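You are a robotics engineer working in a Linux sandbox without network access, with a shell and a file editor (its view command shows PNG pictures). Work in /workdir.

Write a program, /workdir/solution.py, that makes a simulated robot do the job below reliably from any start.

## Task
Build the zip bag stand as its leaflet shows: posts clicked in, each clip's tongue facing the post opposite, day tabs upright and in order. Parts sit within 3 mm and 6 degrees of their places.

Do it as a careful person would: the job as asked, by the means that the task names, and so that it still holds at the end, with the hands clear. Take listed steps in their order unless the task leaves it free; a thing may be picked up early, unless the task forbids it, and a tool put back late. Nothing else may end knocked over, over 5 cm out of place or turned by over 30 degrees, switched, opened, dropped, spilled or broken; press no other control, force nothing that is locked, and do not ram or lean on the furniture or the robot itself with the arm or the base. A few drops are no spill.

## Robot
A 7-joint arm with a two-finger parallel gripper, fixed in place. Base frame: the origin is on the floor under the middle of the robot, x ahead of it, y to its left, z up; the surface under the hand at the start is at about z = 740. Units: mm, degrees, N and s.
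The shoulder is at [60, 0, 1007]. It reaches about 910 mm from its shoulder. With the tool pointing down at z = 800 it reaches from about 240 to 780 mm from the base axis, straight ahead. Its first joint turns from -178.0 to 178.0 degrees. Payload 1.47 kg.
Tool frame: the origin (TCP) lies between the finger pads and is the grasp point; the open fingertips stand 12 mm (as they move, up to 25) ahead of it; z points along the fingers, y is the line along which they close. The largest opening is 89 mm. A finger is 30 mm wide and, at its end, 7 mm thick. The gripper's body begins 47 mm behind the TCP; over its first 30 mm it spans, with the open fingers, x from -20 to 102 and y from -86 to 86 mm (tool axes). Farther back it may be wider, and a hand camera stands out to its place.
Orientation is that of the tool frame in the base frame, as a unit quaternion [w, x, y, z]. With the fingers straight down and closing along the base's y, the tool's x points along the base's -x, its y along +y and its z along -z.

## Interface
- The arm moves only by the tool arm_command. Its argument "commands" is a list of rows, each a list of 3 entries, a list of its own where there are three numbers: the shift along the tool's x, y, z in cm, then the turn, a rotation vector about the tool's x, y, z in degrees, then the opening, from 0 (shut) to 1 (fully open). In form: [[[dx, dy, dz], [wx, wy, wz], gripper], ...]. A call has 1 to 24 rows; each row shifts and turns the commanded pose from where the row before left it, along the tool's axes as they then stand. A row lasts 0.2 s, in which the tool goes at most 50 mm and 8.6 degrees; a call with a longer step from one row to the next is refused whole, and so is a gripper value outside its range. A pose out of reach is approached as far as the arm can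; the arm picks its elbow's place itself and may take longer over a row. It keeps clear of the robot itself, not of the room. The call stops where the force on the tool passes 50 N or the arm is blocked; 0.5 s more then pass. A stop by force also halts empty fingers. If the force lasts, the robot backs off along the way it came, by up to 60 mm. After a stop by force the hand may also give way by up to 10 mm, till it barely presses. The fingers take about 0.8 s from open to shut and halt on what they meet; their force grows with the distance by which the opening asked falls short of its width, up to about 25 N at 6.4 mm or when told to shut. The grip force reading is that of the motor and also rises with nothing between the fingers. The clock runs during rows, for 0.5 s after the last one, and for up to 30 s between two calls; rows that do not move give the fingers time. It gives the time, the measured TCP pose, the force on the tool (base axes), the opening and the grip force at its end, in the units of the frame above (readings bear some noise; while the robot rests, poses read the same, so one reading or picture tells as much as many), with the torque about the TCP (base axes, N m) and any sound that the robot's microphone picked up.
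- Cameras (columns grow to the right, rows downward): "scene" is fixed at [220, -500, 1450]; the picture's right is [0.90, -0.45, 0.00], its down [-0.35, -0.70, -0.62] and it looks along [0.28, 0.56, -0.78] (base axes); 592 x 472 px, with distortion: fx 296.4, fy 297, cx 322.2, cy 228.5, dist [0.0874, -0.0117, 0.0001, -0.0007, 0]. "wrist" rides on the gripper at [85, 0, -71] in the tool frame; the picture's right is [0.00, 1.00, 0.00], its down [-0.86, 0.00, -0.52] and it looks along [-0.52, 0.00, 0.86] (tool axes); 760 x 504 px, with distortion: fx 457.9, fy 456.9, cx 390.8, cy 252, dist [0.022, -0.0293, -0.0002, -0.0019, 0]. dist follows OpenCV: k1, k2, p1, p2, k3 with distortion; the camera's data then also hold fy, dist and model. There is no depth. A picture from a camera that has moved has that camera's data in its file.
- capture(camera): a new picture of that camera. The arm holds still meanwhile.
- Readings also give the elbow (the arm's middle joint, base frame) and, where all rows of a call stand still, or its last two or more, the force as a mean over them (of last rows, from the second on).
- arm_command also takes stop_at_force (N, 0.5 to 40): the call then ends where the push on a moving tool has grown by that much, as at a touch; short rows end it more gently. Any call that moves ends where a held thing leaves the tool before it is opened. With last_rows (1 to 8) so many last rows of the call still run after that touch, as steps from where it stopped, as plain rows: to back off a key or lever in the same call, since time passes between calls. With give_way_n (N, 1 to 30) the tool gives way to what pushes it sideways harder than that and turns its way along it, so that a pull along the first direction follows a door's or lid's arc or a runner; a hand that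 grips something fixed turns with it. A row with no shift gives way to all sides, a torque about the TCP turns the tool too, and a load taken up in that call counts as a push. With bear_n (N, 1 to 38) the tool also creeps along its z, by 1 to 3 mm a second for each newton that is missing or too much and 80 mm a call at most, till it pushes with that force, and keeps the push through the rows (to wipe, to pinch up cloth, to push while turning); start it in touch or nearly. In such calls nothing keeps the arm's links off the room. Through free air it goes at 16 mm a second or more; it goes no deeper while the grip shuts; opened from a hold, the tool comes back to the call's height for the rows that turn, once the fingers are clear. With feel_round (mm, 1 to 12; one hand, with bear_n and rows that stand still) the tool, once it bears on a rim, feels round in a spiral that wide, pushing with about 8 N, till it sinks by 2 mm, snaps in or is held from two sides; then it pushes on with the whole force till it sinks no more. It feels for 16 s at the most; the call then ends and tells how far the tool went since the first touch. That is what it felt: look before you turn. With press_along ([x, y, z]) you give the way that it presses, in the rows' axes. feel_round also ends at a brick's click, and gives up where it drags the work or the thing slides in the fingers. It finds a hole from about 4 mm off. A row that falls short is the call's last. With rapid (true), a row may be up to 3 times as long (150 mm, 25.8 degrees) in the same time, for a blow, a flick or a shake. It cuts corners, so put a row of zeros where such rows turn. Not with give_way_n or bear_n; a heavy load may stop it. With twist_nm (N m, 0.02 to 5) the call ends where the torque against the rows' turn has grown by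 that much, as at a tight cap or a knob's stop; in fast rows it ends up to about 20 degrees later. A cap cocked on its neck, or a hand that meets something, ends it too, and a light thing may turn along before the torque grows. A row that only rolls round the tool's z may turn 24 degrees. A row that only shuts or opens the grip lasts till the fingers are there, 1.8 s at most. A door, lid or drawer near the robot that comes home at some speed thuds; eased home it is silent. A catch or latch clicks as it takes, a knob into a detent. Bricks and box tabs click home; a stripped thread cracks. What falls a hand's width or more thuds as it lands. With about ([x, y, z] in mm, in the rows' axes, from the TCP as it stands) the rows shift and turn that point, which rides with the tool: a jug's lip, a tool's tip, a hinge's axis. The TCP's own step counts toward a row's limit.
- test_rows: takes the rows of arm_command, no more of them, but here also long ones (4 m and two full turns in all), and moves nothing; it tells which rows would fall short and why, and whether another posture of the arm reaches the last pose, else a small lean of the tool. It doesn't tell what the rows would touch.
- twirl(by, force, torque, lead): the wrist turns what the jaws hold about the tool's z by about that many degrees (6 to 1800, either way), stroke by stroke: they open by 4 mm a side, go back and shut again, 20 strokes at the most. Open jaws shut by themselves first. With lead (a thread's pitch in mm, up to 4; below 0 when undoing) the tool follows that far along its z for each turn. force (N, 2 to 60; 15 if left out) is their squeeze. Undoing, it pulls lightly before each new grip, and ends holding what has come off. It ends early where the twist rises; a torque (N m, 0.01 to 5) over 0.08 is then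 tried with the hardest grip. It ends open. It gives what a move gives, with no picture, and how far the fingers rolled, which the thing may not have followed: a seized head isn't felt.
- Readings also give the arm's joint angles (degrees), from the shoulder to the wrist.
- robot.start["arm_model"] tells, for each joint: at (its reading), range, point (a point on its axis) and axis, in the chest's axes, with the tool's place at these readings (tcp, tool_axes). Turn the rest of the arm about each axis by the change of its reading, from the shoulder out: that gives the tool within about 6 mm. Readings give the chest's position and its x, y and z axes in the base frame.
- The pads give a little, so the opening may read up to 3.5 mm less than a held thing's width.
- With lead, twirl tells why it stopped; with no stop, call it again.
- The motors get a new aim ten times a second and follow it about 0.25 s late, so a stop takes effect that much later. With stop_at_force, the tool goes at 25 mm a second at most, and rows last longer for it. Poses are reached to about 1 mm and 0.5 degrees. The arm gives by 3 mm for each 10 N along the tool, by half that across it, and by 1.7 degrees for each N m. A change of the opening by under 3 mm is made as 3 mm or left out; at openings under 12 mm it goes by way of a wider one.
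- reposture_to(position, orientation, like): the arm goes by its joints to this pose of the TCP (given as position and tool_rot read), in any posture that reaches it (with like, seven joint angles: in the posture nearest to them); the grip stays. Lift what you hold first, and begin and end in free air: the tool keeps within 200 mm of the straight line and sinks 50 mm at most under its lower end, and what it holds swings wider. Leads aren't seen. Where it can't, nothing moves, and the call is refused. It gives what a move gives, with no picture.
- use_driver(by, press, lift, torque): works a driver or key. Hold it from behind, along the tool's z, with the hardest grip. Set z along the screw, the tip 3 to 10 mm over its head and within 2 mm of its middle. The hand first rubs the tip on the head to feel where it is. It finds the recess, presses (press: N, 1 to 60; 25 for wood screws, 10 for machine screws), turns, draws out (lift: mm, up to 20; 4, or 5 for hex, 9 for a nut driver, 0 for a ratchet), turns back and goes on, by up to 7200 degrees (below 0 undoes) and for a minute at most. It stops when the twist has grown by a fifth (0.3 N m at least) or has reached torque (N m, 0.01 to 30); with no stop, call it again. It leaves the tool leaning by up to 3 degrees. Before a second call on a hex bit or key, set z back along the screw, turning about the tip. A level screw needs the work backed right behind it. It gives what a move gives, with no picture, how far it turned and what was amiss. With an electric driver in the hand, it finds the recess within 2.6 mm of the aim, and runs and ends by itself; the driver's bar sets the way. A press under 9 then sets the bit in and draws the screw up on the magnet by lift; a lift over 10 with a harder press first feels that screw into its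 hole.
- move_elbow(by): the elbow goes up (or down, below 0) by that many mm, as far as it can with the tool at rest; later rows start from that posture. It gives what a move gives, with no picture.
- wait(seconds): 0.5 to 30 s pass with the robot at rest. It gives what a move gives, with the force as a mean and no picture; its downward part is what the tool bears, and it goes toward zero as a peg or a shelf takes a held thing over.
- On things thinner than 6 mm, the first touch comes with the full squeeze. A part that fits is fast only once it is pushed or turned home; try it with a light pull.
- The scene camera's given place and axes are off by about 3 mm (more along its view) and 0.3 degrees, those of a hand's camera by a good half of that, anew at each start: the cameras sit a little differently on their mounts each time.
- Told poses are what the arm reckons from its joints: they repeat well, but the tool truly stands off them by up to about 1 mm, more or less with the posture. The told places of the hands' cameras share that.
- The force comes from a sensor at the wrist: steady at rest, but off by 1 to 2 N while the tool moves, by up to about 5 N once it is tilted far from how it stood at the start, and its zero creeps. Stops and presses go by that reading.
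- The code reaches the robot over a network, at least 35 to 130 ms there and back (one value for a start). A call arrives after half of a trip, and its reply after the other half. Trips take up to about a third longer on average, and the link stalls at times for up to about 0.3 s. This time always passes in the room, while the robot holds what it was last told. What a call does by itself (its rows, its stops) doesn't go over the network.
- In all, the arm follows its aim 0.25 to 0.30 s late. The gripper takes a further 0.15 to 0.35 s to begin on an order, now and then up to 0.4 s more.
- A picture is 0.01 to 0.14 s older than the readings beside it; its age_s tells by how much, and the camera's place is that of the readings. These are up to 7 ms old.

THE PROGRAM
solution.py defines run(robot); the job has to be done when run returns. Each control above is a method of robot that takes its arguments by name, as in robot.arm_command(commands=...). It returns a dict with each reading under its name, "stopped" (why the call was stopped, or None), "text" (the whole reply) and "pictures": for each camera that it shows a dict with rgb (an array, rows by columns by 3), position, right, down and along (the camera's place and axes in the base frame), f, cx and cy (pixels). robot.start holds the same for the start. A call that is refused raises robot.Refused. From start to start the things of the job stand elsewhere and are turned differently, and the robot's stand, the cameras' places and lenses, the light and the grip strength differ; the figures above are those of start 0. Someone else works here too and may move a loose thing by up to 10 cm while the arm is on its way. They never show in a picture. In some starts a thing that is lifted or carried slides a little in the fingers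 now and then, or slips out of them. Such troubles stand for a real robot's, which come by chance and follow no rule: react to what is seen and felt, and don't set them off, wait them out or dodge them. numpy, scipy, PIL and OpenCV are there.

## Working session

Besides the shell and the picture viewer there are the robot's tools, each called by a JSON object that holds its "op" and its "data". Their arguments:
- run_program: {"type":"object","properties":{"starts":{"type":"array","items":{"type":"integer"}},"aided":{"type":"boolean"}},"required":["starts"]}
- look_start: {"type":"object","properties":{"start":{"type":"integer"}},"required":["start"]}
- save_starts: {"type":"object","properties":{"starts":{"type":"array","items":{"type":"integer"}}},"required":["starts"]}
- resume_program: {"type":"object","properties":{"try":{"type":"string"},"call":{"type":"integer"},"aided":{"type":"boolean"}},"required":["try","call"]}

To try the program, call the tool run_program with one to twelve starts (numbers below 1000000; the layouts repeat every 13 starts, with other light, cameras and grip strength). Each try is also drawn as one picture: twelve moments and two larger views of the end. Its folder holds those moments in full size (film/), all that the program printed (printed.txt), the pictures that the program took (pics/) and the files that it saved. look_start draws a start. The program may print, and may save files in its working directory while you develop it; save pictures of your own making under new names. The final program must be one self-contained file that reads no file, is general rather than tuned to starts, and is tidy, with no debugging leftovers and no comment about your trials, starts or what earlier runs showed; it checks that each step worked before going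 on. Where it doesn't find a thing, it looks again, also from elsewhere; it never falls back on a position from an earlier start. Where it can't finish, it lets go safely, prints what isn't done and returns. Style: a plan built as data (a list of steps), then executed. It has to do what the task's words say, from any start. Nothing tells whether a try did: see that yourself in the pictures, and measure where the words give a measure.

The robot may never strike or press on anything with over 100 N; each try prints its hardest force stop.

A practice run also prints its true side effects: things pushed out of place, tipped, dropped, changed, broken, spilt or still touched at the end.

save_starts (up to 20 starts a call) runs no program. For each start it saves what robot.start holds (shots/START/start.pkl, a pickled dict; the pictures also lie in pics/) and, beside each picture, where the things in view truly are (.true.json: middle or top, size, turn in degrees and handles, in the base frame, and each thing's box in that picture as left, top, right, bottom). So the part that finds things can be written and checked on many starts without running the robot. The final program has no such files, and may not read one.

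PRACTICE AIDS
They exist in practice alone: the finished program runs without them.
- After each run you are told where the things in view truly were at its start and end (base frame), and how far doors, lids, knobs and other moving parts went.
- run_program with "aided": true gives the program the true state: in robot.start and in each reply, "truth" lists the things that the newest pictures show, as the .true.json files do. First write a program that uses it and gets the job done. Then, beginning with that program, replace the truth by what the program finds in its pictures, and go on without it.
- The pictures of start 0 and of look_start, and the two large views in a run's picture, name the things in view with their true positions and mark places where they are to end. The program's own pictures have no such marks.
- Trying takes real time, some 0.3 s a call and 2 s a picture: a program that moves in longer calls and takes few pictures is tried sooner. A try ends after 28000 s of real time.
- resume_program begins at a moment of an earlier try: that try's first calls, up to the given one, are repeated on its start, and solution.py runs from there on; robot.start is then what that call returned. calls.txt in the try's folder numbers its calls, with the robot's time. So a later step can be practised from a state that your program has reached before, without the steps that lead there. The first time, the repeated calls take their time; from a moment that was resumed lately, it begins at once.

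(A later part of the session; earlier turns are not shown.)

View /workdir/tmp/a.png

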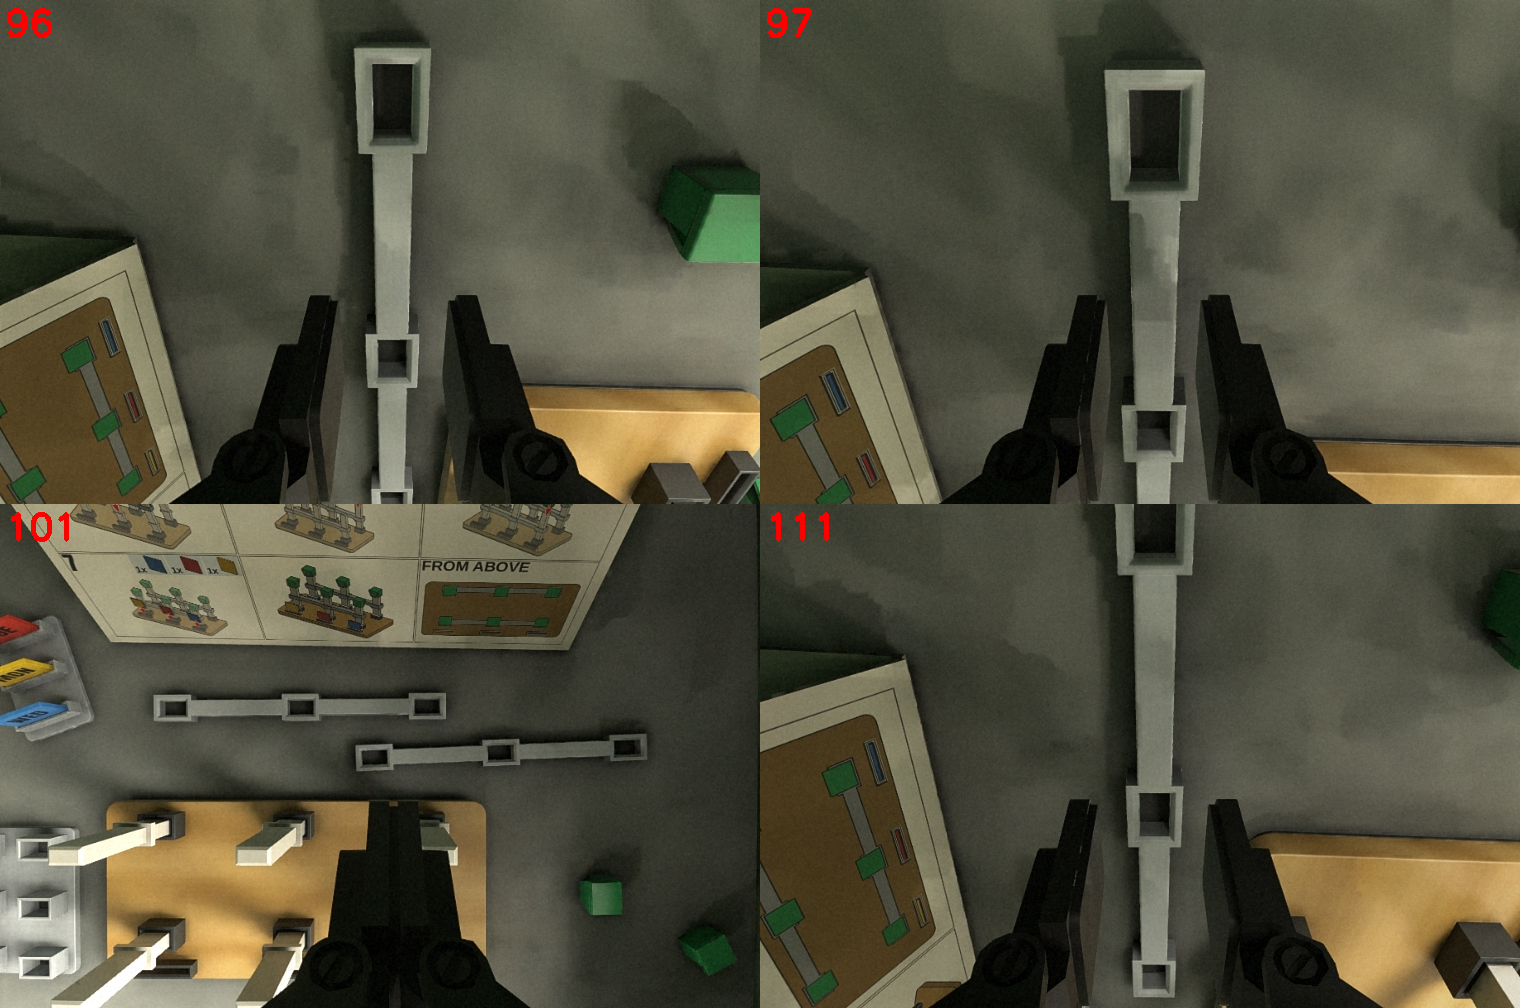

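{"op": "run_program", "data": {"starts": [157,158,159,160,161,162,163,164,165,166,167,168]}}

```text
start 157: the program ran to its end; ended at 1395 s after 717 calls; force stops 0; side effects: none; picture: runs/037_start157/film.png
truly, at the start (base frame, mm): grey rail middle [721.0, -43.0, 747.0], turned -89.0 degrees; grey rail middle [775.0, -50.0, 747.0], turned -90.0 degrees; green bag clip middle [749.0, -286.0, 753.0], turned -45.0 degrees; green bag clip middle [663.0, -352.0, 753.0], turned -98.0 degrees; green bag clip middle [449.0, -370.0, 753.0], turned -61.0 degrees; green bag clip middle [565.0, -270.0, 753.0], turned -177.0 degrees; green bag clip middle [672.0, -261.0, 753.0], turned -24.0 degrees; green bag clip middle [542.0, -343.0, 753.0], turned 155.0 degrees; yellow day tab middle [725.0, 192.0, 769.0], turned -92.0 degrees; red day tab middle [763.0, 190.0, 769.0], turned -92.0 degrees; blue day tab middle [687.0, 193.0, 769.0], turned -92.0 degrees; white post middle [470.0, 284.0, 749.0], turned -77.0 degrees; white post middle [674.0, 271.0, 749.0], turned 62.0 degrees; white post middle [829.0, 283.0, 749.0], turned 7.0 degrees; white post middle [396.0, 33.0, 749.0], turned 132.0 degrees; white post middle [357.0, 205.0, 749.0], turned -114.0 degrees
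truly, at the end (base frame, mm): grey rail middle [654.0, -50.0, 821.0], turned -90.0 degrees; grey rail middle [556.0, -50.0, 821.0], turned -90.0 degrees; green bag clip middle [561.0, -49.0, 880.0], turned 90.0 degrees; green bag clip middle [561.0, 65.0, 880.0], turned 90.0 degrees; green bag clip middle [649.0, -165.0, 880.0], turned -90.0 degrees; green bag clip middle [561.0, -165.0, 880.0], turned 90.0 degrees; green bag clip middle [650.0, 65.0, 880.0], turned -90.0 degrees; green bag clip middle [649.0, -49.0, 880.0], turned -90.0 degrees; yellow day tab middle [525.0, 65.0, 781.0], turned -90.0 degrees; red day tab middle [526.0, -49.0, 781.0], turned -90.0 degrees; blue day tab middle [524.0, -164.0, 781.0], turned -90.0 degrees; white post middle [653.0, -50.0, 823.0], turned 90.0 degrees; white post middle [557.0, -49.0, 823.0], turned 89.0 degrees; white post middle [557.0, -164.0, 823.0], turned 90.0 degrees; white post middle [653.0, -165.0, 823.0], turned 90.0 degrees; white post middle [557.0, 66.0, 823.0], turned 90.0 degrees
After 5 parts: the post had to be moved into the open
After 9 parts: the clip lies otherwise than it seemed
After 15 parts: not in its seat: MON tab, TUE tab
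The stand is built.

start 158: the program ran to its end; ended at 1449 s after 766 calls; force stops 0; side effects: none; picture: runs/037_start158/film.png
truly, at the start (base frame, mm): grey rail middle [720.0, -252.0, 747.0], turned -85.0 degrees; grey rail middle [775.0, -250.0, 747.0], turned -90.0 degrees; green bag clip middle [517.0, -569.0, 753.0], turned 101.0 degrees; green bag clip middle [517.0, -510.0, 753.0], turned 69.0 degrees; green bag clip middle [609.0, -581.0, 753.0], turned -68.0 degrees; green bag clip middle [589.0, -503.0, 753.0], turned -90.0 degrees; green bag clip middle [465.0, -449.0, 753.0], turned 99.0 degrees; green bag clip middle [378.0, -547.0, 753.0], turned 83.0 degrees; yellow day tab middle [735.0, -5.0, 769.0], turned -90.0 degrees; red day tab middle [773.0, -5.0, 769.0], turned -90.0 degrees; blue day tab middle [697.0, -5.0, 769.0], turned -90.0 degrees; white post middle [636.0, 89.0, 749.0], turned 49.0 degrees; white post middle [376.0, -20.0, 749.0], turned -130.0 degrees; white post middle [842.0, 32.0, 749.0], turned -17.0 degrees; white post middle [376.0, -230.0, 749.0], turned -129.0 degrees; white post middle [713.0, 65.0, 749.0], turned -126.0 degrees
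truly, at the end (base frame, mm): grey rail middle [654.0, -250.0, 821.0], turned -90.0 degrees; grey rail middle [557.0, -249.0, 821.0], turned -90.0 degrees; green bag clip middle [561.0, -249.0, 880.0], turned 90.0 degrees; green bag clip middle [649.0, -250.0, 880.0], turned -89.0 degrees; green bag clip middle [561.0, -364.0, 880.0], turned 90.0 degrees; green bag clip middle [649.0, -366.0, 880.0], turned -90.0 degrees; green bag clip middle [650.0, -135.0, 880.0], turned -89.0 degrees; green bag clip middle [562.0, -135.0, 880.0], turned 90.0 degrees; yellow day tab middle [526.0, -134.0, 781.0], turned -90.0 degrees; red day tab middle [525.0, -249.0, 781.0], turned -90.0 degrees; blue day tab middle [525.0, -365.0, 781.0], turned -90.0 degrees; white post middle [557.0, -135.0, 823.0], turned 90.0 degrees; white post middle [653.0, -365.0, 823.0], turned 90.0 degrees; white post middle [557.0, -365.0, 823.0], turned 90.0 degrees; white post middle [653.0, -250.0, 823.0], turned 90.0 degrees; white post middle [557.0, -250.0, 823.0], turned 90.0 degrees
After 1 parts: the grip does not suit the seat
After 4 parts: the grip does not suit the seat
After 4 parts: the post is not seen where it was laid
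After 13 parts: the fingers did not close squarely on the clip
The stand is built.

start 159: the program ran to its end; ended at 2462 s after 1305 calls; force stops 0; side effects: none; picture: runs/037_start159/film.png
truly, at the start (base frame, mm): grey rail middle [719.0, -257.0, 747.0], turned -87.0 degrees; grey rail middle [787.0, -281.0, 747.0], turned -92.0 degrees; green bag clip middle [534.0, -490.0, 753.0], turned -80.0 degrees; green bag clip middle [327.0, -423.0, 753.0], turned 160.0 degrees; green bag clip middle [403.0, -216.0, 753.0], turned 99.0 degrees; green bag clip middle [661.0, -479.0, 753.0], turned 34.0 degrees; green bag clip middle [438.0, -161.0, 753.0], turned 130.0 degrees; green bag clip middle [481.0, -560.0, 753.0], turned -18.0 degrees; yellow day tab middle [735.0, -5.0, 769.0], turned -90.0 degrees; red day tab middle [773.0, -5.0, 769.0], turned -90.0 degrees; blue day tab middle [697.0, -5.0, 769.0], turned -90.0 degrees; white post middle [651.0, -62.0, 805.0], turned -101.0 degrees; white post middle [776.0, 89.0, 749.0], turned 81.0 degrees; white post middle [347.0, -18.0, 749.0], turned -121.0 degrees; white post middle [530.0, 95.0, 750.0], turned 57.0 degrees; white post middle [753.0, -78.0, 749.0], turned -104.0 degrees
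truly, at the end (base frame, mm): grey rail middle [652.0, -250.0, 821.0], turned -90.0 degrees; grey rail middle [556.0, -251.0, 821.0], turned -90.0 degrees; green bag clip middle [649.0, -250.0, 880.0], turned -89.0 degrees; green bag clip middle [560.0, -250.0, 880.0], turned 91.0 degrees; green bag clip middle [650.0, -364.0, 880.0], turned -90.0 degrees; green bag clip middle [561.0, -365.0, 880.0], turned 91.0 degrees; green bag clip middle [647.0, -135.0, 880.0], turned -89.0 degrees; green bag clip middle [559.0, -135.0, 880.0], turned 91.0 degrees; yellow day tab middle [523.0, -136.0, 781.0], turned -89.0 degrees; red day tab middle [525.0, -250.0, 781.0], turned -89.0 degrees; white post middle [651.0, -134.0, 823.0], turned 91.0 degrees; white post middle [555.0, -135.0, 823.0], turned 91.0 degrees; white post middle [653.0, -364.0, 823.0], turned 90.0 degrees; white post middle [557.0, -365.0, 823.0], turned 91.0 degrees; white post middle [652.0, -249.0, 823.0], turned 91.0 degrees; white post middle [556.0, -250.0, 823.0], turned 91.0 degrees
After 4 parts: the post had to be moved into the open
After 4 parts: the part did not find its seat
After 5 parts: no post can be taken
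After 7 parts: the part or the base has shifted
After 9 parts: the held thing left the tool; the commanded pose is now the measured one
After 9 parts: the clip slipped out
After 9 parts: the held thing left the tool; the commanded pose is now the measured one
After 9 parts: the clip slipped out
After 12 parts: the clip slipped out
After 13 parts: there is no clear way
After 13 parts: the clip cannot be made out in the fingers
After 13 parts: the grip does not suit the seat
After 14 parts: not in its seat: MON tab
After 14 parts: the MON tab slipped out
After 14 parts: no MON tab can be taken
The stand is built.

start 160: the program ran to its end; ended at 1341 s after 681 calls; force stops 0; side effects: none; picture: runs/037_start160/film.png
truly, at the start (base frame, mm): grey rail middle [703.0, -163.0, 747.0], turned -91.0 degrees; grey rail middle [771.0, -155.0, 747.0], turned -92.0 degrees; green bag clip middle [492.0, -463.0, 753.0], turned 156.0 degrees; green bag clip middle [572.0, -459.0, 753.0], turned -143.0 degrees; green bag clip middle [655.0, -381.0, 753.0], turned -129.0 degrees; green bag clip middle [461.0, -287.0, 753.0], turned -81.0 degrees; green bag clip middle [582.0, -376.0, 753.0], turned 77.0 degrees; green bag clip middle [734.0, -398.0, 753.0], turned -156.0 degrees; yellow day tab middle [735.0, 95.0, 769.0], turned -90.0 degrees; red day tab middle [773.0, 95.0, 769.0], turned -90.0 degrees; blue day tab middle [697.0, 95.0, 769.0], turned -90.0 degrees; white post middle [817.0, 176.0, 749.0], turned -86.0 degrees; white post middle [439.0, 108.0, 749.0], turned -56.0 degrees; white post middle [740.0, 21.0, 749.0], turned -92.0 degrees; white post middle [883.0, 50.0, 749.0], turned -119.0 degrees; white post middle [605.0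, 185.0, 749.0], turned 72.0 degrees
truly, at the end (base frame, mm): grey rail middle [652.0, -150.0, 821.0], turned -89.0 degrees; grey rail middle [555.0, -151.0, 821.0], turned -89.0 degrees; green bag clip middle [557.0, -36.0, 880.0], turned 89.0 degrees; green bag clip middle [559.0, -151.0, 880.0], turned 90.0 degrees; green bag clip middle [649.0, -264.0, 880.0], turned -89.0 degrees; green bag clip middle [646.0, -35.0, 880.0], turned -89.0 degrees; green bag clip middle [647.0, -149.0, 880.0], turned -89.0 degrees; green bag clip middle [560.0, -265.0, 880.0], turned 90.0 degrees; yellow day tab middle [522.0, -36.0, 781.0], turned -89.0 degrees; red day tab middle [523.0, -151.0, 781.0], turned -89.0 degrees; blue day tab middle [524.0, -266.0, 781.0], turned -89.0 degrees; white post middle [555.0, -150.0, 823.0], turned 90.0 degrees; white post middle [651.0, -149.0, 823.0], turned 91.0 degrees; white post middle [652.0, -264.0, 823.0], turned 90.0 degrees; white post middle [556.0, -265.0, 823.0], turned 91.0 degrees; white post middle [554.0, -35.0, 823.0], turned 91.0 degrees
After 0 parts: the post is not seen where it was laid
The stand is built.

start 161: the program ran to its end; ended at 1230 s after 600 calls; force stops 0; side effects: none; picture: runs/037_start161/film.png
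truly, at the start (base frame, mm): grey rail middle [721.0, -257.0, 747.0], turned -84.0 degrees; grey rail middle [775.0, -250.0, 747.0], turned -90.0 degrees; green bag clip middle [712.0, -423.0, 753.0], turned 174.0 degrees; green bag clip middle [621.0, -538.0, 753.0], turned 108.0 degrees; green bag clip middle [466.0, -289.0, 753.0], turned -143.0 degrees; green bag clip middle [771.0, -460.0, 753.0], turned -96.0 degrees; green bag clip middle [460.0, -385.0, 753.0], turned 167.0 degrees; green bag clip middle [505.0, -555.0, 753.0], turned -178.0 degrees; yellow day tab middle [735.0, 38.0, 769.0], turned -114.0 degrees; red day tab middle [770.0, 23.0, 769.0], turned -114.0 degrees; blue day tab middle [700.0, 54.0, 769.0], turned -114.0 degrees; white post middle [457.0, -205.0, 749.0], turned 30.0 degrees; white post middle [367.0, 33.0, 749.0], turned -19.0 degrees; white post middle [473.0, -30.0, 749.0], turned 44.0 degrees; white post middle [438.0, -81.0, 749.0], turned 47.0 degrees; white post middle [757.0, -64.0, 749.0], turned -110.0 degrees
truly, at the end (base frame, mm): grey rail middle [652.0, -249.0, 821.0], turned -90.0 degrees; grey rail middle [556.0, -249.0, 821.0], turned -90.0 degrees; green bag clip middle [560.0, -249.0, 880.0], turned 90.0 degrees; green bag clip middle [647.0, -135.0, 880.0], turned -89.0 degrees; green bag clip middle [560.0, -364.0, 880.0], turned 90.0 degrees; green bag clip middle [560.0, -134.0, 880.0], turned 90.0 degrees; yellow day tab middle [524.0, -135.0, 781.0], turned -90.0 degrees; red day tab middle [524.0, -250.0, 781.0], turned -90.0 degrees; blue day tab middle [524.0, -364.0, 781.0], turned -90.0 degrees; white post middle [652.0, -364.0, 823.0], turned 90.0 degrees; white post middle [556.0,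 -249.0, 823.0], turned 90.0 degrees; white post middle [651.0, -134.0, 823.0], turned 91.0 degrees; white post middle [555.0, -134.0, 823.0], turned 90.0 degrees; white post middle [556.0, -364.0, 823.0], turned 90.0 degrees; grey post holder middle [580.0, 5.0, 755.0], turned -90.0 degrees; black net pot middle [510.0, 167.0, 761.0], turned -90.0 degrees
After 10 parts: the clip lies otherwise than it seemed
The stand is built.

start 162: the program ran to its end; ended at 1508 s after 757 calls; force stops 0; side effects: none; picture: runs/037_start162/film.png
truly, at the start (base frame, mm): grey rail middle [715.0, -157.0, 747.0], turned -89.0 degrees; grey rail middle [775.0, -198.0, 747.0], turned -86.0 degrees; green bag clip middle [373.0, -372.0, 753.0], turned 8.0 degrees; green bag clip middle [601.0, -454.0, 753.0], turned 8.0 degrees; green bag clip middle [458.0, -231.0, 753.0], turned -55.0 degrees; green bag clip middle [391.0, -438.0, 753.0], turned 64.0 degrees; green bag clip middle [561.0, -379.0, 753.0], turned 81.0 degrees; green bag clip middle [459.0, -295.0, 753.0], turned -50.0 degrees; yellow day tab middle [735.0, 95.0, 769.0], turned -90.0 degrees; red day tab middle [773.0, 95.0, 769.0], turned -90.0 degrees; blue day tab middle [697.0, 95.0, 769.0], turned -90.0 degrees; white post middle [899.0, 120.0, 749.0], turned 162.0 degrees; white post middle [729.0, 187.0, 749.0], turned -129.0 degrees; white post middle [497.0, 147.0, 749.0], turned -3.0 degrees; white post middle [539.0, 212.0, 749.0], turned -114.0 degrees; white post middle [392.0, 87.0, 749.0], turned -173.0 degrees
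truly, at the end (base frame, mm): grey rail middle [653.0, -151.0, 821.0], turned -90.0 degrees; grey rail middle [557.0, -150.0, 821.0], turned -90.0 degrees; green bag clip middle [649.0, -265.0, 880.0], turned -90.0 degrees; green bag clip middle [561.0, -265.0, 880.0], turned 90.0 degrees; green bag clip middle [650.0, -150.0, 880.0], turned -90.0 degrees; green bag clip middle [561.0, -150.0, 880.0], turned 90.0 degrees; green bag clip middle [561.0, -34.0, 880.0], turned 90.0 degrees; green bag clip middle [649.0, -35.0, 880.0], turned -90.0 degrees; yellow day tab middle [526.0, -34.0, 781.0], turned -90.0 degrees; red day tab middle [525.0, -149.0, 781.0], turned -90.0 degrees; blue day tab middle [525.0, -264.0, 781.0], turned -90.0 degrees; white post middle [557.0, -265.0, 823.0], turned 90.0 degrees; white post middle [557.0, -150.0, 823.0], turned 90.0 degrees; white post middle [653.0, -265.0, 823.0], turned 90.0 degrees; white post middle [557.0, -35.0, 823.0], turned 90.0 degrees; white post middle [653.0, -150.0, 823.0], turned 90.0 degrees
After 4 parts: the post is not seen where it was laid
After 5 parts: the post had to be moved into the open
The stand is built.

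start 163: the program ran to its end; ended at 1770 s after 905 calls; force stops 0; side effects: none; picture: runs/037_start163/film.png
truly, at the start (base frame, mm): grey rail middle [715.0, -77.0, 747.0], turned -89.0 degrees; grey rail middle [770.0, -38.0, 747.0], turned -92.0 degrees; green bag clip middle [366.0, -98.0, 753.0], turned 116.0 degrees; green bag clip middle [439.0, -132.0, 753.0], turned 65.0 degrees; green bag clip middle [606.0, -326.0, 753.0], turned 52.0 degrees; green bag clip middle [456.0, -364.0, 753.0], turned -18.0 degrees; green bag clip middle [674.0, -367.0, 753.0], turned 68.0 degrees; green bag clip middle [730.0, -254.0, 753.0], turned -5.0 degrees; yellow day tab middle [735.0, 195.0, 769.0], turned -90.0 degrees; red day tab middle [773.0, 195.0, 769.0], turned -90.0 degrees; blue day tab middle [697.0, 195.0, 769.0], turned -90.0 degrees; white post middle [412.0, 226.0, 749.0], turned -3.0 degrees; white post middle [400.0, 67.0, 749.0], turned -99.0 degrees; white post middle [719.0, 285.0, 749.0], turned -95.0 degrees; white post middle [565.0, 292.0, 749.0], turned -110.0 degrees; white post middle [703.0, 117.0, 805.0], turned 63.0 degrees
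truly, at the end (base frame, mm): grey rail middle [653.0, -49.0, 821.0], turned -90.0 degrees; grey rail middle [557.0, -49.0, 821.0], turned -90.0 degrees; green bag clip middle [649.0, 65.0, 880.0], turned -90.0 degrees; green bag clip middle [650.0, -50.0, 880.0], turned -90.0 degrees; green bag clip middle [561.0, 65.0, 880.0], turned 90.0 degrees; green bag clip middle [649.0, -165.0, 880.0], turned -90.0 degrees; green bag clip middle [561.0, -165.0, 880.0], turned 90.0 degrees; green bag clip middle [562.0, -50.0, 880.0], turned 90.0 degrees; yellow day tab middle [525.0, 66.0, 781.0], turned -90.0 degrees; red day tab middle [526.0, -49.0, 781.0], turned -90.0 degrees; blue day tab middle [525.0, -164.0, 781.0], turned -91.0 degrees; white post middle [653.0, -50.0, 823.0], turned -91.0 degrees; white post middle [557.0, 65.0, 823.0], turned 90.0 degrees; white post middle [557.0, -50.0, 823.0], turned -90.0 degrees; white post middle [653.0, -165.0, 823.0], turned 90.0 degrees; white post middle [653.0, 65.0, 823.0], turned 90.0 degrees
After 5 parts: the post is not where it was seen
After 5 parts: the post lies otherwise than it seemed
After 5 parts: the post lies otherwise than it seemed
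After 5 parts: the post is not where it was seen
After 5 parts: the post is not where it was seen
After 5 parts: the post is not seen where it was laid
After 15 parts: not in its seat: MON tab, TUE tab
The stand is built.

start 164: the program ran to its end; ended at 1833 s after 974 calls; force stops 0; side effects: none; picture: runs/037_start164/film.png
truly, at the start (base frame, mm): grey rail middle [721.0, -131.0, 747.0], turned -87.0 degrees; grey rail middle [773.0, -122.0, 747.0], turned -90.0 degrees; green bag clip middle [376.0, -119.0, 753.0], turned 16.0 degrees; green bag clip middle [450.0, -254.0, 753.0], turned 116.0 degrees; green bag clip middle [400.0, -434.0, 753.0], turned 55.0 degrees; green bag clip middle [550.0, -411.0, 753.0], turned 166.0 degrees; green bag clip middle [470.0, -489.0, 753.0], turned -142.0 degrees; green bag clip middle [686.0, -368.0, 753.0], turned 29.0 degrees; yellow day tab middle [742.0, 87.0, 769.0], turned -90.0 degrees; red day tab middle [780.0, 87.0, 769.0], turned -90.0 degrees; blue day tab middle [704.0, 87.0, 769.0], turned -90.0 degrees; white post middle [732.0, 162.0, 749.0], turned -149.0 degrees; white post middle [667.0, 182.0, 749.0], turned 39.0 degrees; white post middle [600.0, 202.0, 750.0], turned 51.0 degrees; white post middle [451.0, -143.0, 749.0], turned 163.0 degrees; white post middle [329.0, -1.0, 749.0], turned 31.0 degrees
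truly, at the end (base frame, mm): grey rail middle [653.0, -149.0, 821.0], turned -90.0 degrees; grey rail middle [556.0, -151.0, 821.0], turned -89.0 degrees; green bag clip middle [649.0, -150.0, 880.0], turned -90.0 degrees; green bag clip middle [649.0, -265.0, 880.0], turned -89.0 degrees; green bag clip middle [560.0, -151.0, 880.0], turned 90.0 degrees; green bag clip middle [559.0, -35.0, 880.0], turned 90.0 degrees; green bag clip middle [561.0, -266.0, 880.0], turned 90.0 degrees; green bag clip middle [648.0, -35.0, 880.0], turned -90.0 degrees; yellow day tab middle [524.0, -36.0, 781.0], turned -88.0 degrees; red day tab middle [524.0, -150.0, 781.0], turned -90.0 degrees; blue day tab middle [525.0, -265.0, 781.0], turned -89.0 degrees; white post middle [556.0, -36.0, 823.0], turned 91.0 degrees; white post middle [556.0, -151.0, 823.0], turned 90.0 degrees; white post middle [557.0, -266.0, 823.0], turned 90.0 degrees; white post middle [652.0, -35.0, 823.0], turned 90.0 degrees; white post middle [652.0, -150.0, 823.0], turned 90.0 degrees
After 2 parts: the held thing left the tool; the commanded pose is now the measured one
After 2 parts: the post slipped out
After 5 parts: the part or the base has shifted
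After 5 parts: the grip does not suit the seat
After 7 parts: the rail slipped out
After 15 parts: not in its seat: back middle post, MON tab
After 16 parts: not in its seat: MON tab
The stand is built.

start 165: the program ran to its end; ended at 1230 s after 650 calls; force stops 0; side effects: none; picture: runs/037_start165/film.png
truly, at the start (base frame, mm): grey rail middle [720.0, -150.0, 747.0], turned -90.0 degrees; grey rail middle [788.0, -123.0, 747.0], turned -90.0 degrees; green bag clip middle [426.0, -319.0, 753.0], turned -23.0 degrees; green bag clip middle [417.0, -244.0, 753.0], turned 165.0 degrees; green bag clip middle [609.0, -418.0, 753.0], turned 96.0 degrees; green bag clip middle [692.0, -473.0, 753.0], turned 113.0 degrees; green bag clip middle [774.0, -389.0, 753.0], turned 164.0 degrees; green bag clip middle [451.0, -482.0, 753.0], turned -85.0 degrees; yellow day tab middle [735.0, 95.0, 769.0], turned -90.0 degrees; red day tab middle [773.0, 95.0, 769.0], turned -90.0 degrees; blue day tab middle [697.0, 95.0, 769.0], turned -90.0 degrees; white post middle [387.0, 44.0, 749.0], turned 7.0 degrees; white post middle [424.0, 86.0, 749.0], turned -9.0 degrees; white post middle [407.0, -151.0, 749.0], turned 118.0 degrees; white post middle [654.0, 177.0, 751.0], turned -155.0 degrees; white post middle [527.0, 183.0, 750.0], turned -105.0 degrees
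truly, at the end (base frame, mm): grey rail middle [655.0, -149.0, 821.0], turned -90.0 degrees; grey rail middle [558.0, -150.0, 821.0], turned -90.0 degrees; green bag clip middle [650.0, -149.0, 880.0], turned -91.0 degrees; green bag clip middle [650.0, -35.0, 880.0], turned -90.0 degrees; green bag clip middle [650.0, -265.0, 880.0], turned -89.0 degrees; green bag clip middle [562.0, -150.0, 880.0], turned 88.0 degrees; green bag clip middle [562.0, -265.0, 880.0], turned 90.0 degrees; green bag clip middle [562.0, -35.0, 880.0], turned 90.0 degrees; yellow day tab middle [527.0, -34.0, 781.0], turned -90.0 degrees; red day tab middle [526.0, -150.0, 781.0], turned -90.0 degrees; blue day tab middle [526.0, -264.0, 781.0], turned -90.0 degrees; white post middle [654.0, -150.0, 823.0], turned 90.0 degrees; white post middle [654.0, -265.0, 823.0], turned -90.0 degrees; white post middle [558.0, -35.0, 823.0], turned -91.0 degrees; white post middle [558.0, -265.0, 823.0], turned 90.0 degrees; white post middle [558.0, -150.0, 823.0], turned 90.0 degrees
After 2 parts: the held thing left the tool; the commanded pose is now the measured one
After 2 parts: the post slipped out
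The stand is built.

start 166: the program ran to its end; ended at 1436 s after 810 calls; force stops 0; side effects: none; picture: runs/037_start166/film.png
truly, at the start (base frame, mm): grey rail middle [707.0, -150.0, 747.0], turned -90.0 degrees; grey rail middle [756.0, -158.0, 747.0], turned -89.0 degrees; green bag clip middle [477.0, -172.0, 753.0], turned 179.0 degrees; green bag clip middle [731.0, -474.0, 753.0], turned -133.0 degrees; green bag clip middle [638.0, -404.0, 753.0], turned -48.0 degrees; green bag clip middle [579.0, -479.0, 753.0], turned 166.0 degrees; green bag clip middle [480.0, -471.0, 753.0], turned 32.0 degrees; green bag clip middle [429.0, -268.0, 753.0], turned 49.0 degrees; yellow day tab middle [718.0, 99.0, 769.0], turned -85.0 degrees; red day tab middle [756.0, 102.0, 769.0], turned -85.0 degrees; blue day tab middle [680.0, 95.0, 769.0], turned -85.0 degrees; white post middle [553.0, 201.0, 751.0], turned -180.0 degrees; white post middle [422.0, 15.0, 749.0], turned -79.0 degrees; white post middle [836.0, 101.0, 749.0], turned 140.0 degrees; white post middle [496.0, 142.0, 753.0], turned -13.0 degrees; white post middle [816.0, 208.0, 749.0], turned 79.0 degrees
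truly, at the end (base frame, mm): grey rail middle [653.0, -150.0, 821.0], turned -90.0 degrees; grey rail middle [557.0, -149.0, 821.0], turned -90.0 degrees; green bag clip middle [649.0, -35.0, 880.0], turned -90.0 degrees; green bag clip middle [561.0, -265.0, 880.0], turned 90.0 degrees; green bag clip middle [649.0, -265.0, 880.0], turned -90.0 degrees; green bag clip middle [561.0, -150.0, 880.0], turned 90.0 degrees; green bag clip middle [561.0, -35.0, 880.0], turned 90.0 degrees; green bag clip middle [649.0, -150.0, 880.0], turned -90.0 degrees; yellow day tab middle [525.0, -35.0, 781.0], turned -90.0 degrees; red day tab middle [525.0, -149.0, 781.0], turned -90.0 degrees; blue day tab middle [525.0, -264.0, 781.0], turned -90.0 degrees; white post middle [557.0, -150.0, 823.0], turned 90.0 degrees; white post middle [653.0, -35.0, 823.0], turned 90.0 degrees; white post middle [557.0, -35.0, 823.0], turned 90.0 degrees; white post middle [557.0, -265.0, 823.0], turned 90.0 degrees; white post middle [653.0, -265.0, 823.0], turned 90.0 degrees
After 4 parts: the part did not find its seat
After 5 parts: no post can be taken
The stand is built.

start 167: the program ran to its end; ended at 1528 s after 810 calls; force stops 0; side effects: none; picture: runs/037_start167/film.png
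truly, at the start (base frame, mm): grey rail middle [713.0, -134.0, 747.0], turned -93.0 degrees; grey rail middle [780.0, -71.0, 747.0], turned -98.0 degrees; green bag clip middle [612.0, -373.0, 753.0], turned 178.0 degrees; green bag clip middle [466.0, -157.0, 753.0], turned -111.0 degrees; green bag clip middle [489.0, -334.0, 753.0], turned 133.0 degrees; green bag clip middle [462.0, -270.0, 753.0], turned -96.0 degrees; green bag clip middle [636.0, -426.0, 753.0], turned 127.0 degrees; green bag clip middle [749.0, -337.0, 753.0], turned -16.0 degrees; yellow day tab middle [701.0, 129.0, 769.0], turned -84.0 degrees; red day tab middle [738.0, 133.0, 769.0], turned -84.0 degrees; blue day tab middle [663.0, 125.0, 769.0], turned -84.0 degrees; white post middle [599.0, 205.0, 752.0], turned -92.0 degrees; white post middle [547.0, 257.0, 749.0], turned -84.0 degrees; white post middle [789.0, 150.0, 805.0], turned -148.0 degrees; white post middle [386.0, -87.0, 749.0], turned 165.0 degrees; white post middle [865.0, 220.0, 749.0], turned -157.0 degrees
truly, at the end (base frame, mm): grey rail middle [653.0, -101.0, 821.0], turned -90.0 degrees; grey rail middle [557.0, -100.0, 821.0], turned -90.0 degrees; green bag clip middle [561.0, 15.0, 880.0], turned 90.0 degrees; green bag clip middle [649.0, 16.0, 880.0], turned -89.0 degrees; green bag clip middle [649.0, -215.0, 880.0], turned -92.0 degrees; green bag clip middle [650.0, -99.0, 880.0], turned -90.0 degrees; green bag clip middle [561.0, -100.0, 880.0], turned 91.0 degrees; green bag clip middle [561.0, -215.0, 880.0], turned 90.0 degrees; yellow day tab middle [525.0, 14.0, 781.0], turned -90.0 degrees; red day tab middle [525.0, -100.0, 781.0], turned -89.0 degrees; blue day tab middle [526.0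, -216.0, 781.0], turned -89.0 degrees; white post middle [557.0, -100.0, 823.0], turned 90.0 degrees; white post middle [653.0, -215.0, 823.0], turned 90.0 degrees; white post middle [653.0, 15.0, 823.0], turned -89.0 degrees; white post middle [653.0, -100.0, 823.0], turned 90.0 degrees; white post middle [557.0, -215.0, 823.0], turned 90.0 degrees
After 4 parts: the post is not where it was seen
After 5 parts: the post had to be moved into the open
After 5 parts: the post had to be moved into the open
After 5 parts: the part or the base has shifted
After 5 parts: the grip does not suit the seat
After 5 parts: the post is not seen where it was laid
After 7 parts: the rail slipped out
The stand is built.

start 168: the program ran to its end; ended at 1962 s after 1034 calls; force stops 0; side effects: none; picture: runs/037_start168/film.png
truly, at the start (base frame, mm): grey rail middle [706.0, -244.0, 747.0], turned 92.0 degrees; grey rail middle [758.0, -52.0, 747.0], turned -90.0 degrees; green bag clip middle [588.0, -324.0, 753.0], turned -178.0 degrees; green bag clip middle [355.0, -191.0, 753.0], turned 48.0 degrees; green bag clip middle [414.0, -44.0, 753.0], turned -166.0 degrees; green bag clip middle [538.0, -422.0, 753.0], turned -62.0 degrees; green bag clip middle [469.0, -130.0, 753.0], turned 11.0 degrees; green bag clip middle [428.0, -233.0, 753.0], turned -59.0 degrees; yellow day tab middle [785.0, 187.0, 769.0], turned -71.0 degrees; red day tab middle [821.0, 199.0, 769.0], turned -71.0 degrees; blue day tab middle [749.0, 174.0, 769.0], turned -71.0 degrees; white post middle [494.0, 303.0, 805.0], turned 159.0 degrees; white post middle [707.0, -17.0, 749.0], turned 175.0 degrees; white post middle [645.0, 291.0, 749.0], turned 22.0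 degrees; white post middle [308.0, 74.0, 749.0], turned 43.0 degrees; white post middle [445.0, 62.0, 749.0], turned 150.0 degrees
truly, at the end (base frame, mm): grey rail middle [653.0, -48.0, 821.0], turned 90.0 degrees; grey rail middle [556.0, -47.0, 821.0], turned -90.0 degrees; green bag clip middle [562.0, 67.0, 880.0], turned 91.0 degrees; green bag clip middle [649.0, -163.0, 880.0], turned -90.0 degrees; green bag clip middle [649.0, -48.0, 880.0], turned -90.0 degrees; green bag clip middle [561.0, -48.0, 880.0], turned 90.0 degrees; green bag clip middle [649.0, 67.0, 880.0], turned -90.0 degrees; green bag clip middle [561.0, -163.0, 880.0], turned 90.0 degrees; yellow day tab middle [525.0, 67.0, 781.0], turned -90.0 degrees; red day tab middle [526.0, -48.0, 781.0], turned -90.0 degrees; blue day tab middle [525.0, -162.0, 781.0], turned -90.0 degrees; white post middle [653.0, -48.0, 823.0], turned -91.0 degrees; white post middle [653.0, 67.0, 823.0], turned 90.0 degrees; white post middle [557.0, -163.0, 823.0], turned 90.0 degrees; white post middle [557.0, -48.0, 823.0], turned 90.0 degrees; white post middle [557.0, 67.0, 823.0], turned 90.0 degrees
After 0 parts: the post is not where it was seen
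After 4 parts: the post lies otherwise than it seemed
After 4 parts: the post lies otherwise than it seemed
After 5 parts: the post had to be moved into the open
After 5 parts: the part or the base has shifted
After 5 parts: the grip does not suit the seat
After 5 parts: the post is not seen where it was laid
After 11 parts: the held thing left the tool; the commanded pose is now the measured one
After 11 parts: the clip slipped out
After 13 parts: the clip is not where it was seen
After 14 parts: not in its seat: MON tab
The stand is built.
```

```bash
cd /workdir; python3 - <<'E'
import glob,os,cv2,numpy as np
for name,rng in (('a',range(157,163)),('b',range(163,169))):
    ims=[]
    for s in rng:
        F=sorted(glob.glob(f'runs/037_start{s}/pics/*_wrist.png'),key=lambda f:int(os.path.basename(f).split('_')[0]))
        for f in (F[-1],F[-3]):
            im=cv2.resize(cv2.imread(f),(570,378),interpolation=cv2.INTER_AREA); cv2.putText(im,str(s),(5,28),0,1,(0,0,255),2); ims.append(im)
    cv2.imwrite(f'tmp/{name}.png',np.vstack([np.hstack(ims[k:k+4]) for k in range(0,12,4)]))
E
cmp solution.py runs/037_start157/solution.py && echo same; grep -n "#" solution.py | grep -v "# ------" | head; grep -n "print(" solution.py; grep -c "slipped out" runs/037_start*/printed.txt; grep -h "not in its seat" runs/037_start*/printed.txt
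```

```text
same
1629:# The leaflet's steps in order: the part's seat in the base's frame, how far it slides in, and the push that ends it.
1630:# A tab stands loose in its slot, so it is only set down.
2219:                print(f"After {len(self.done)} parts: {setback}")
2234:                print(f"On withdrawing: {setback}")
2245:    print("The stand is built." if checked else "Not done: " + ", ".join(missing + ["the last check"]))
runs/037_start157/printed.txt:0
runs/037_start158/printed.txt:0
runs/037_start159/printed.txt:4
runs/037_start160/printed.txt:0
runs/037_start161/printed.txt:0
runs/037_start162/printed.txt:0
runs/037_start163/printed.txt:0
runs/037_start164/printed.txt:2
runs/037_start165/printed.txt:1
runs/037_start166/printed.txt:0
runs/037_start167/printed.txt:1
runs/037_start168/printed.txt:1
After 15 parts: not in its seat: MON tab, TUE tab
After 14 parts: not in its seat: MON tab
After 15 parts: not in its seat: MON tab, TUE tab
After 15 parts: not in its seat: back middle post, MON tab
After 16 parts: not in its seat: MON tab
After 14 parts: not in its seat: MON tab
```

View /workdir/tmp/a.png

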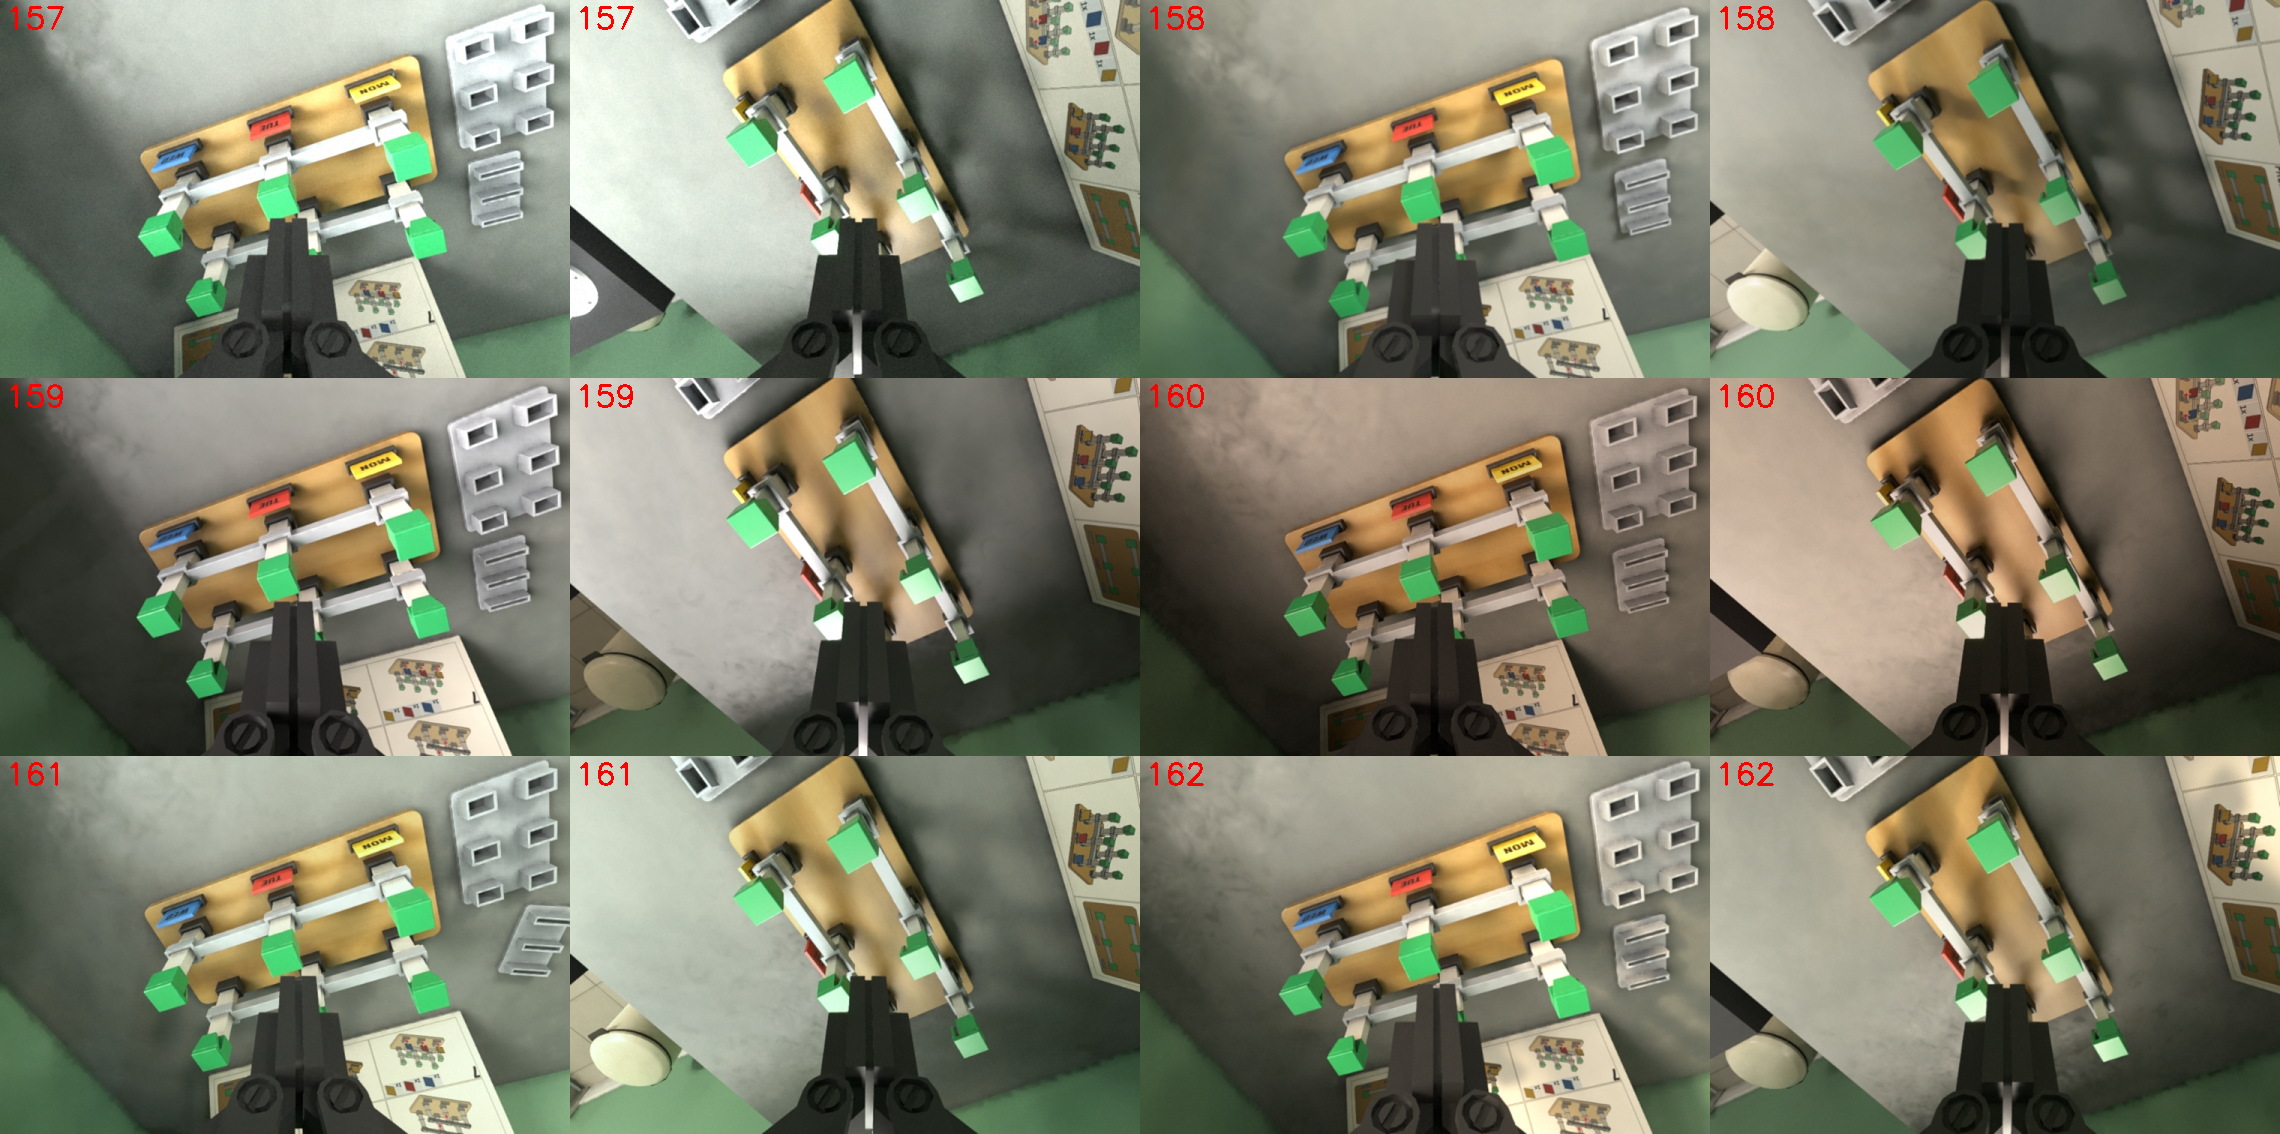

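View /workdir/tmp/b.png

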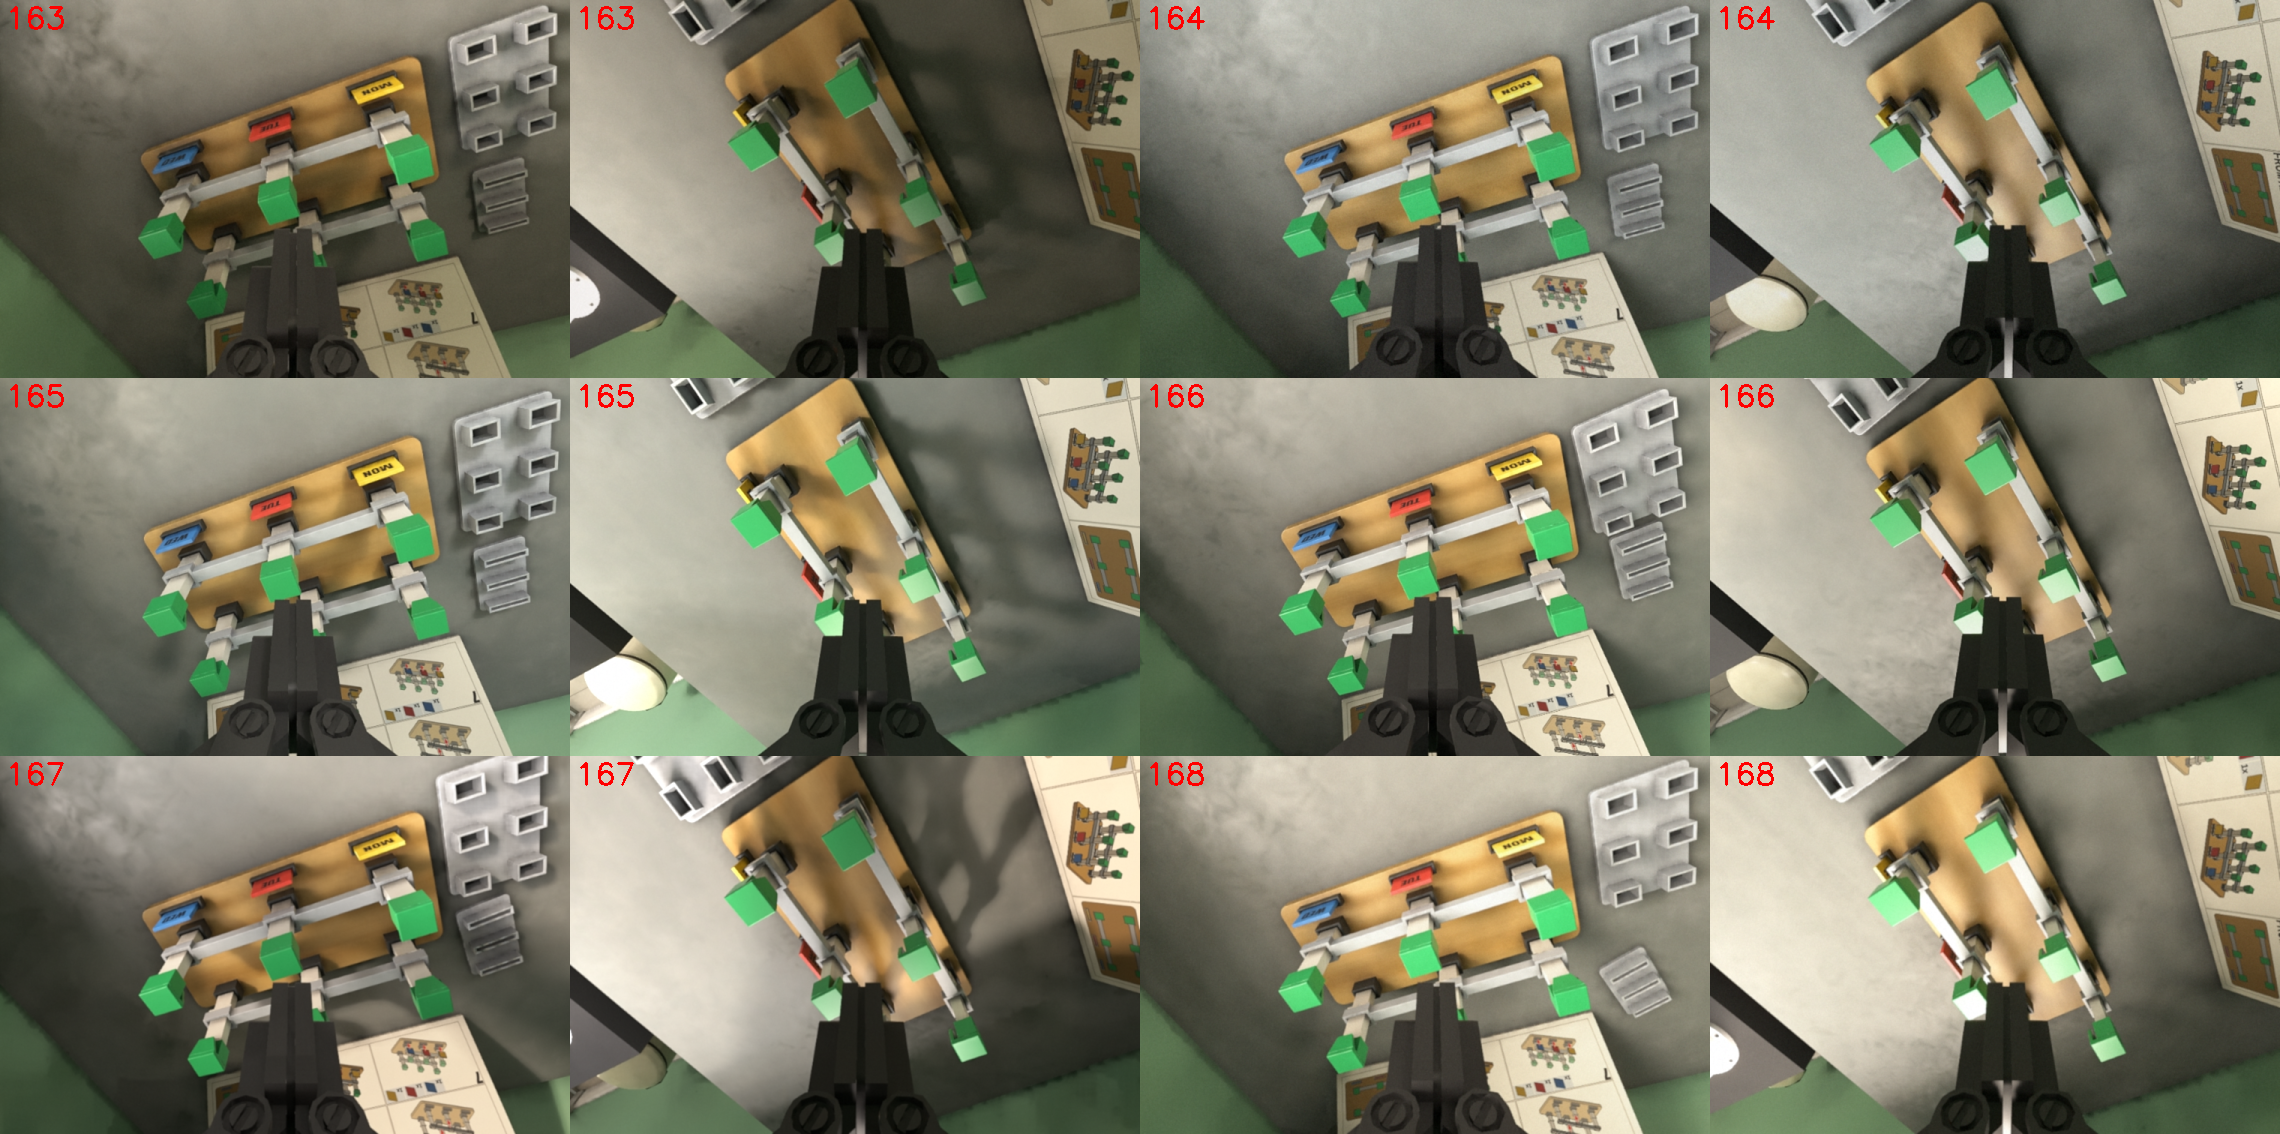

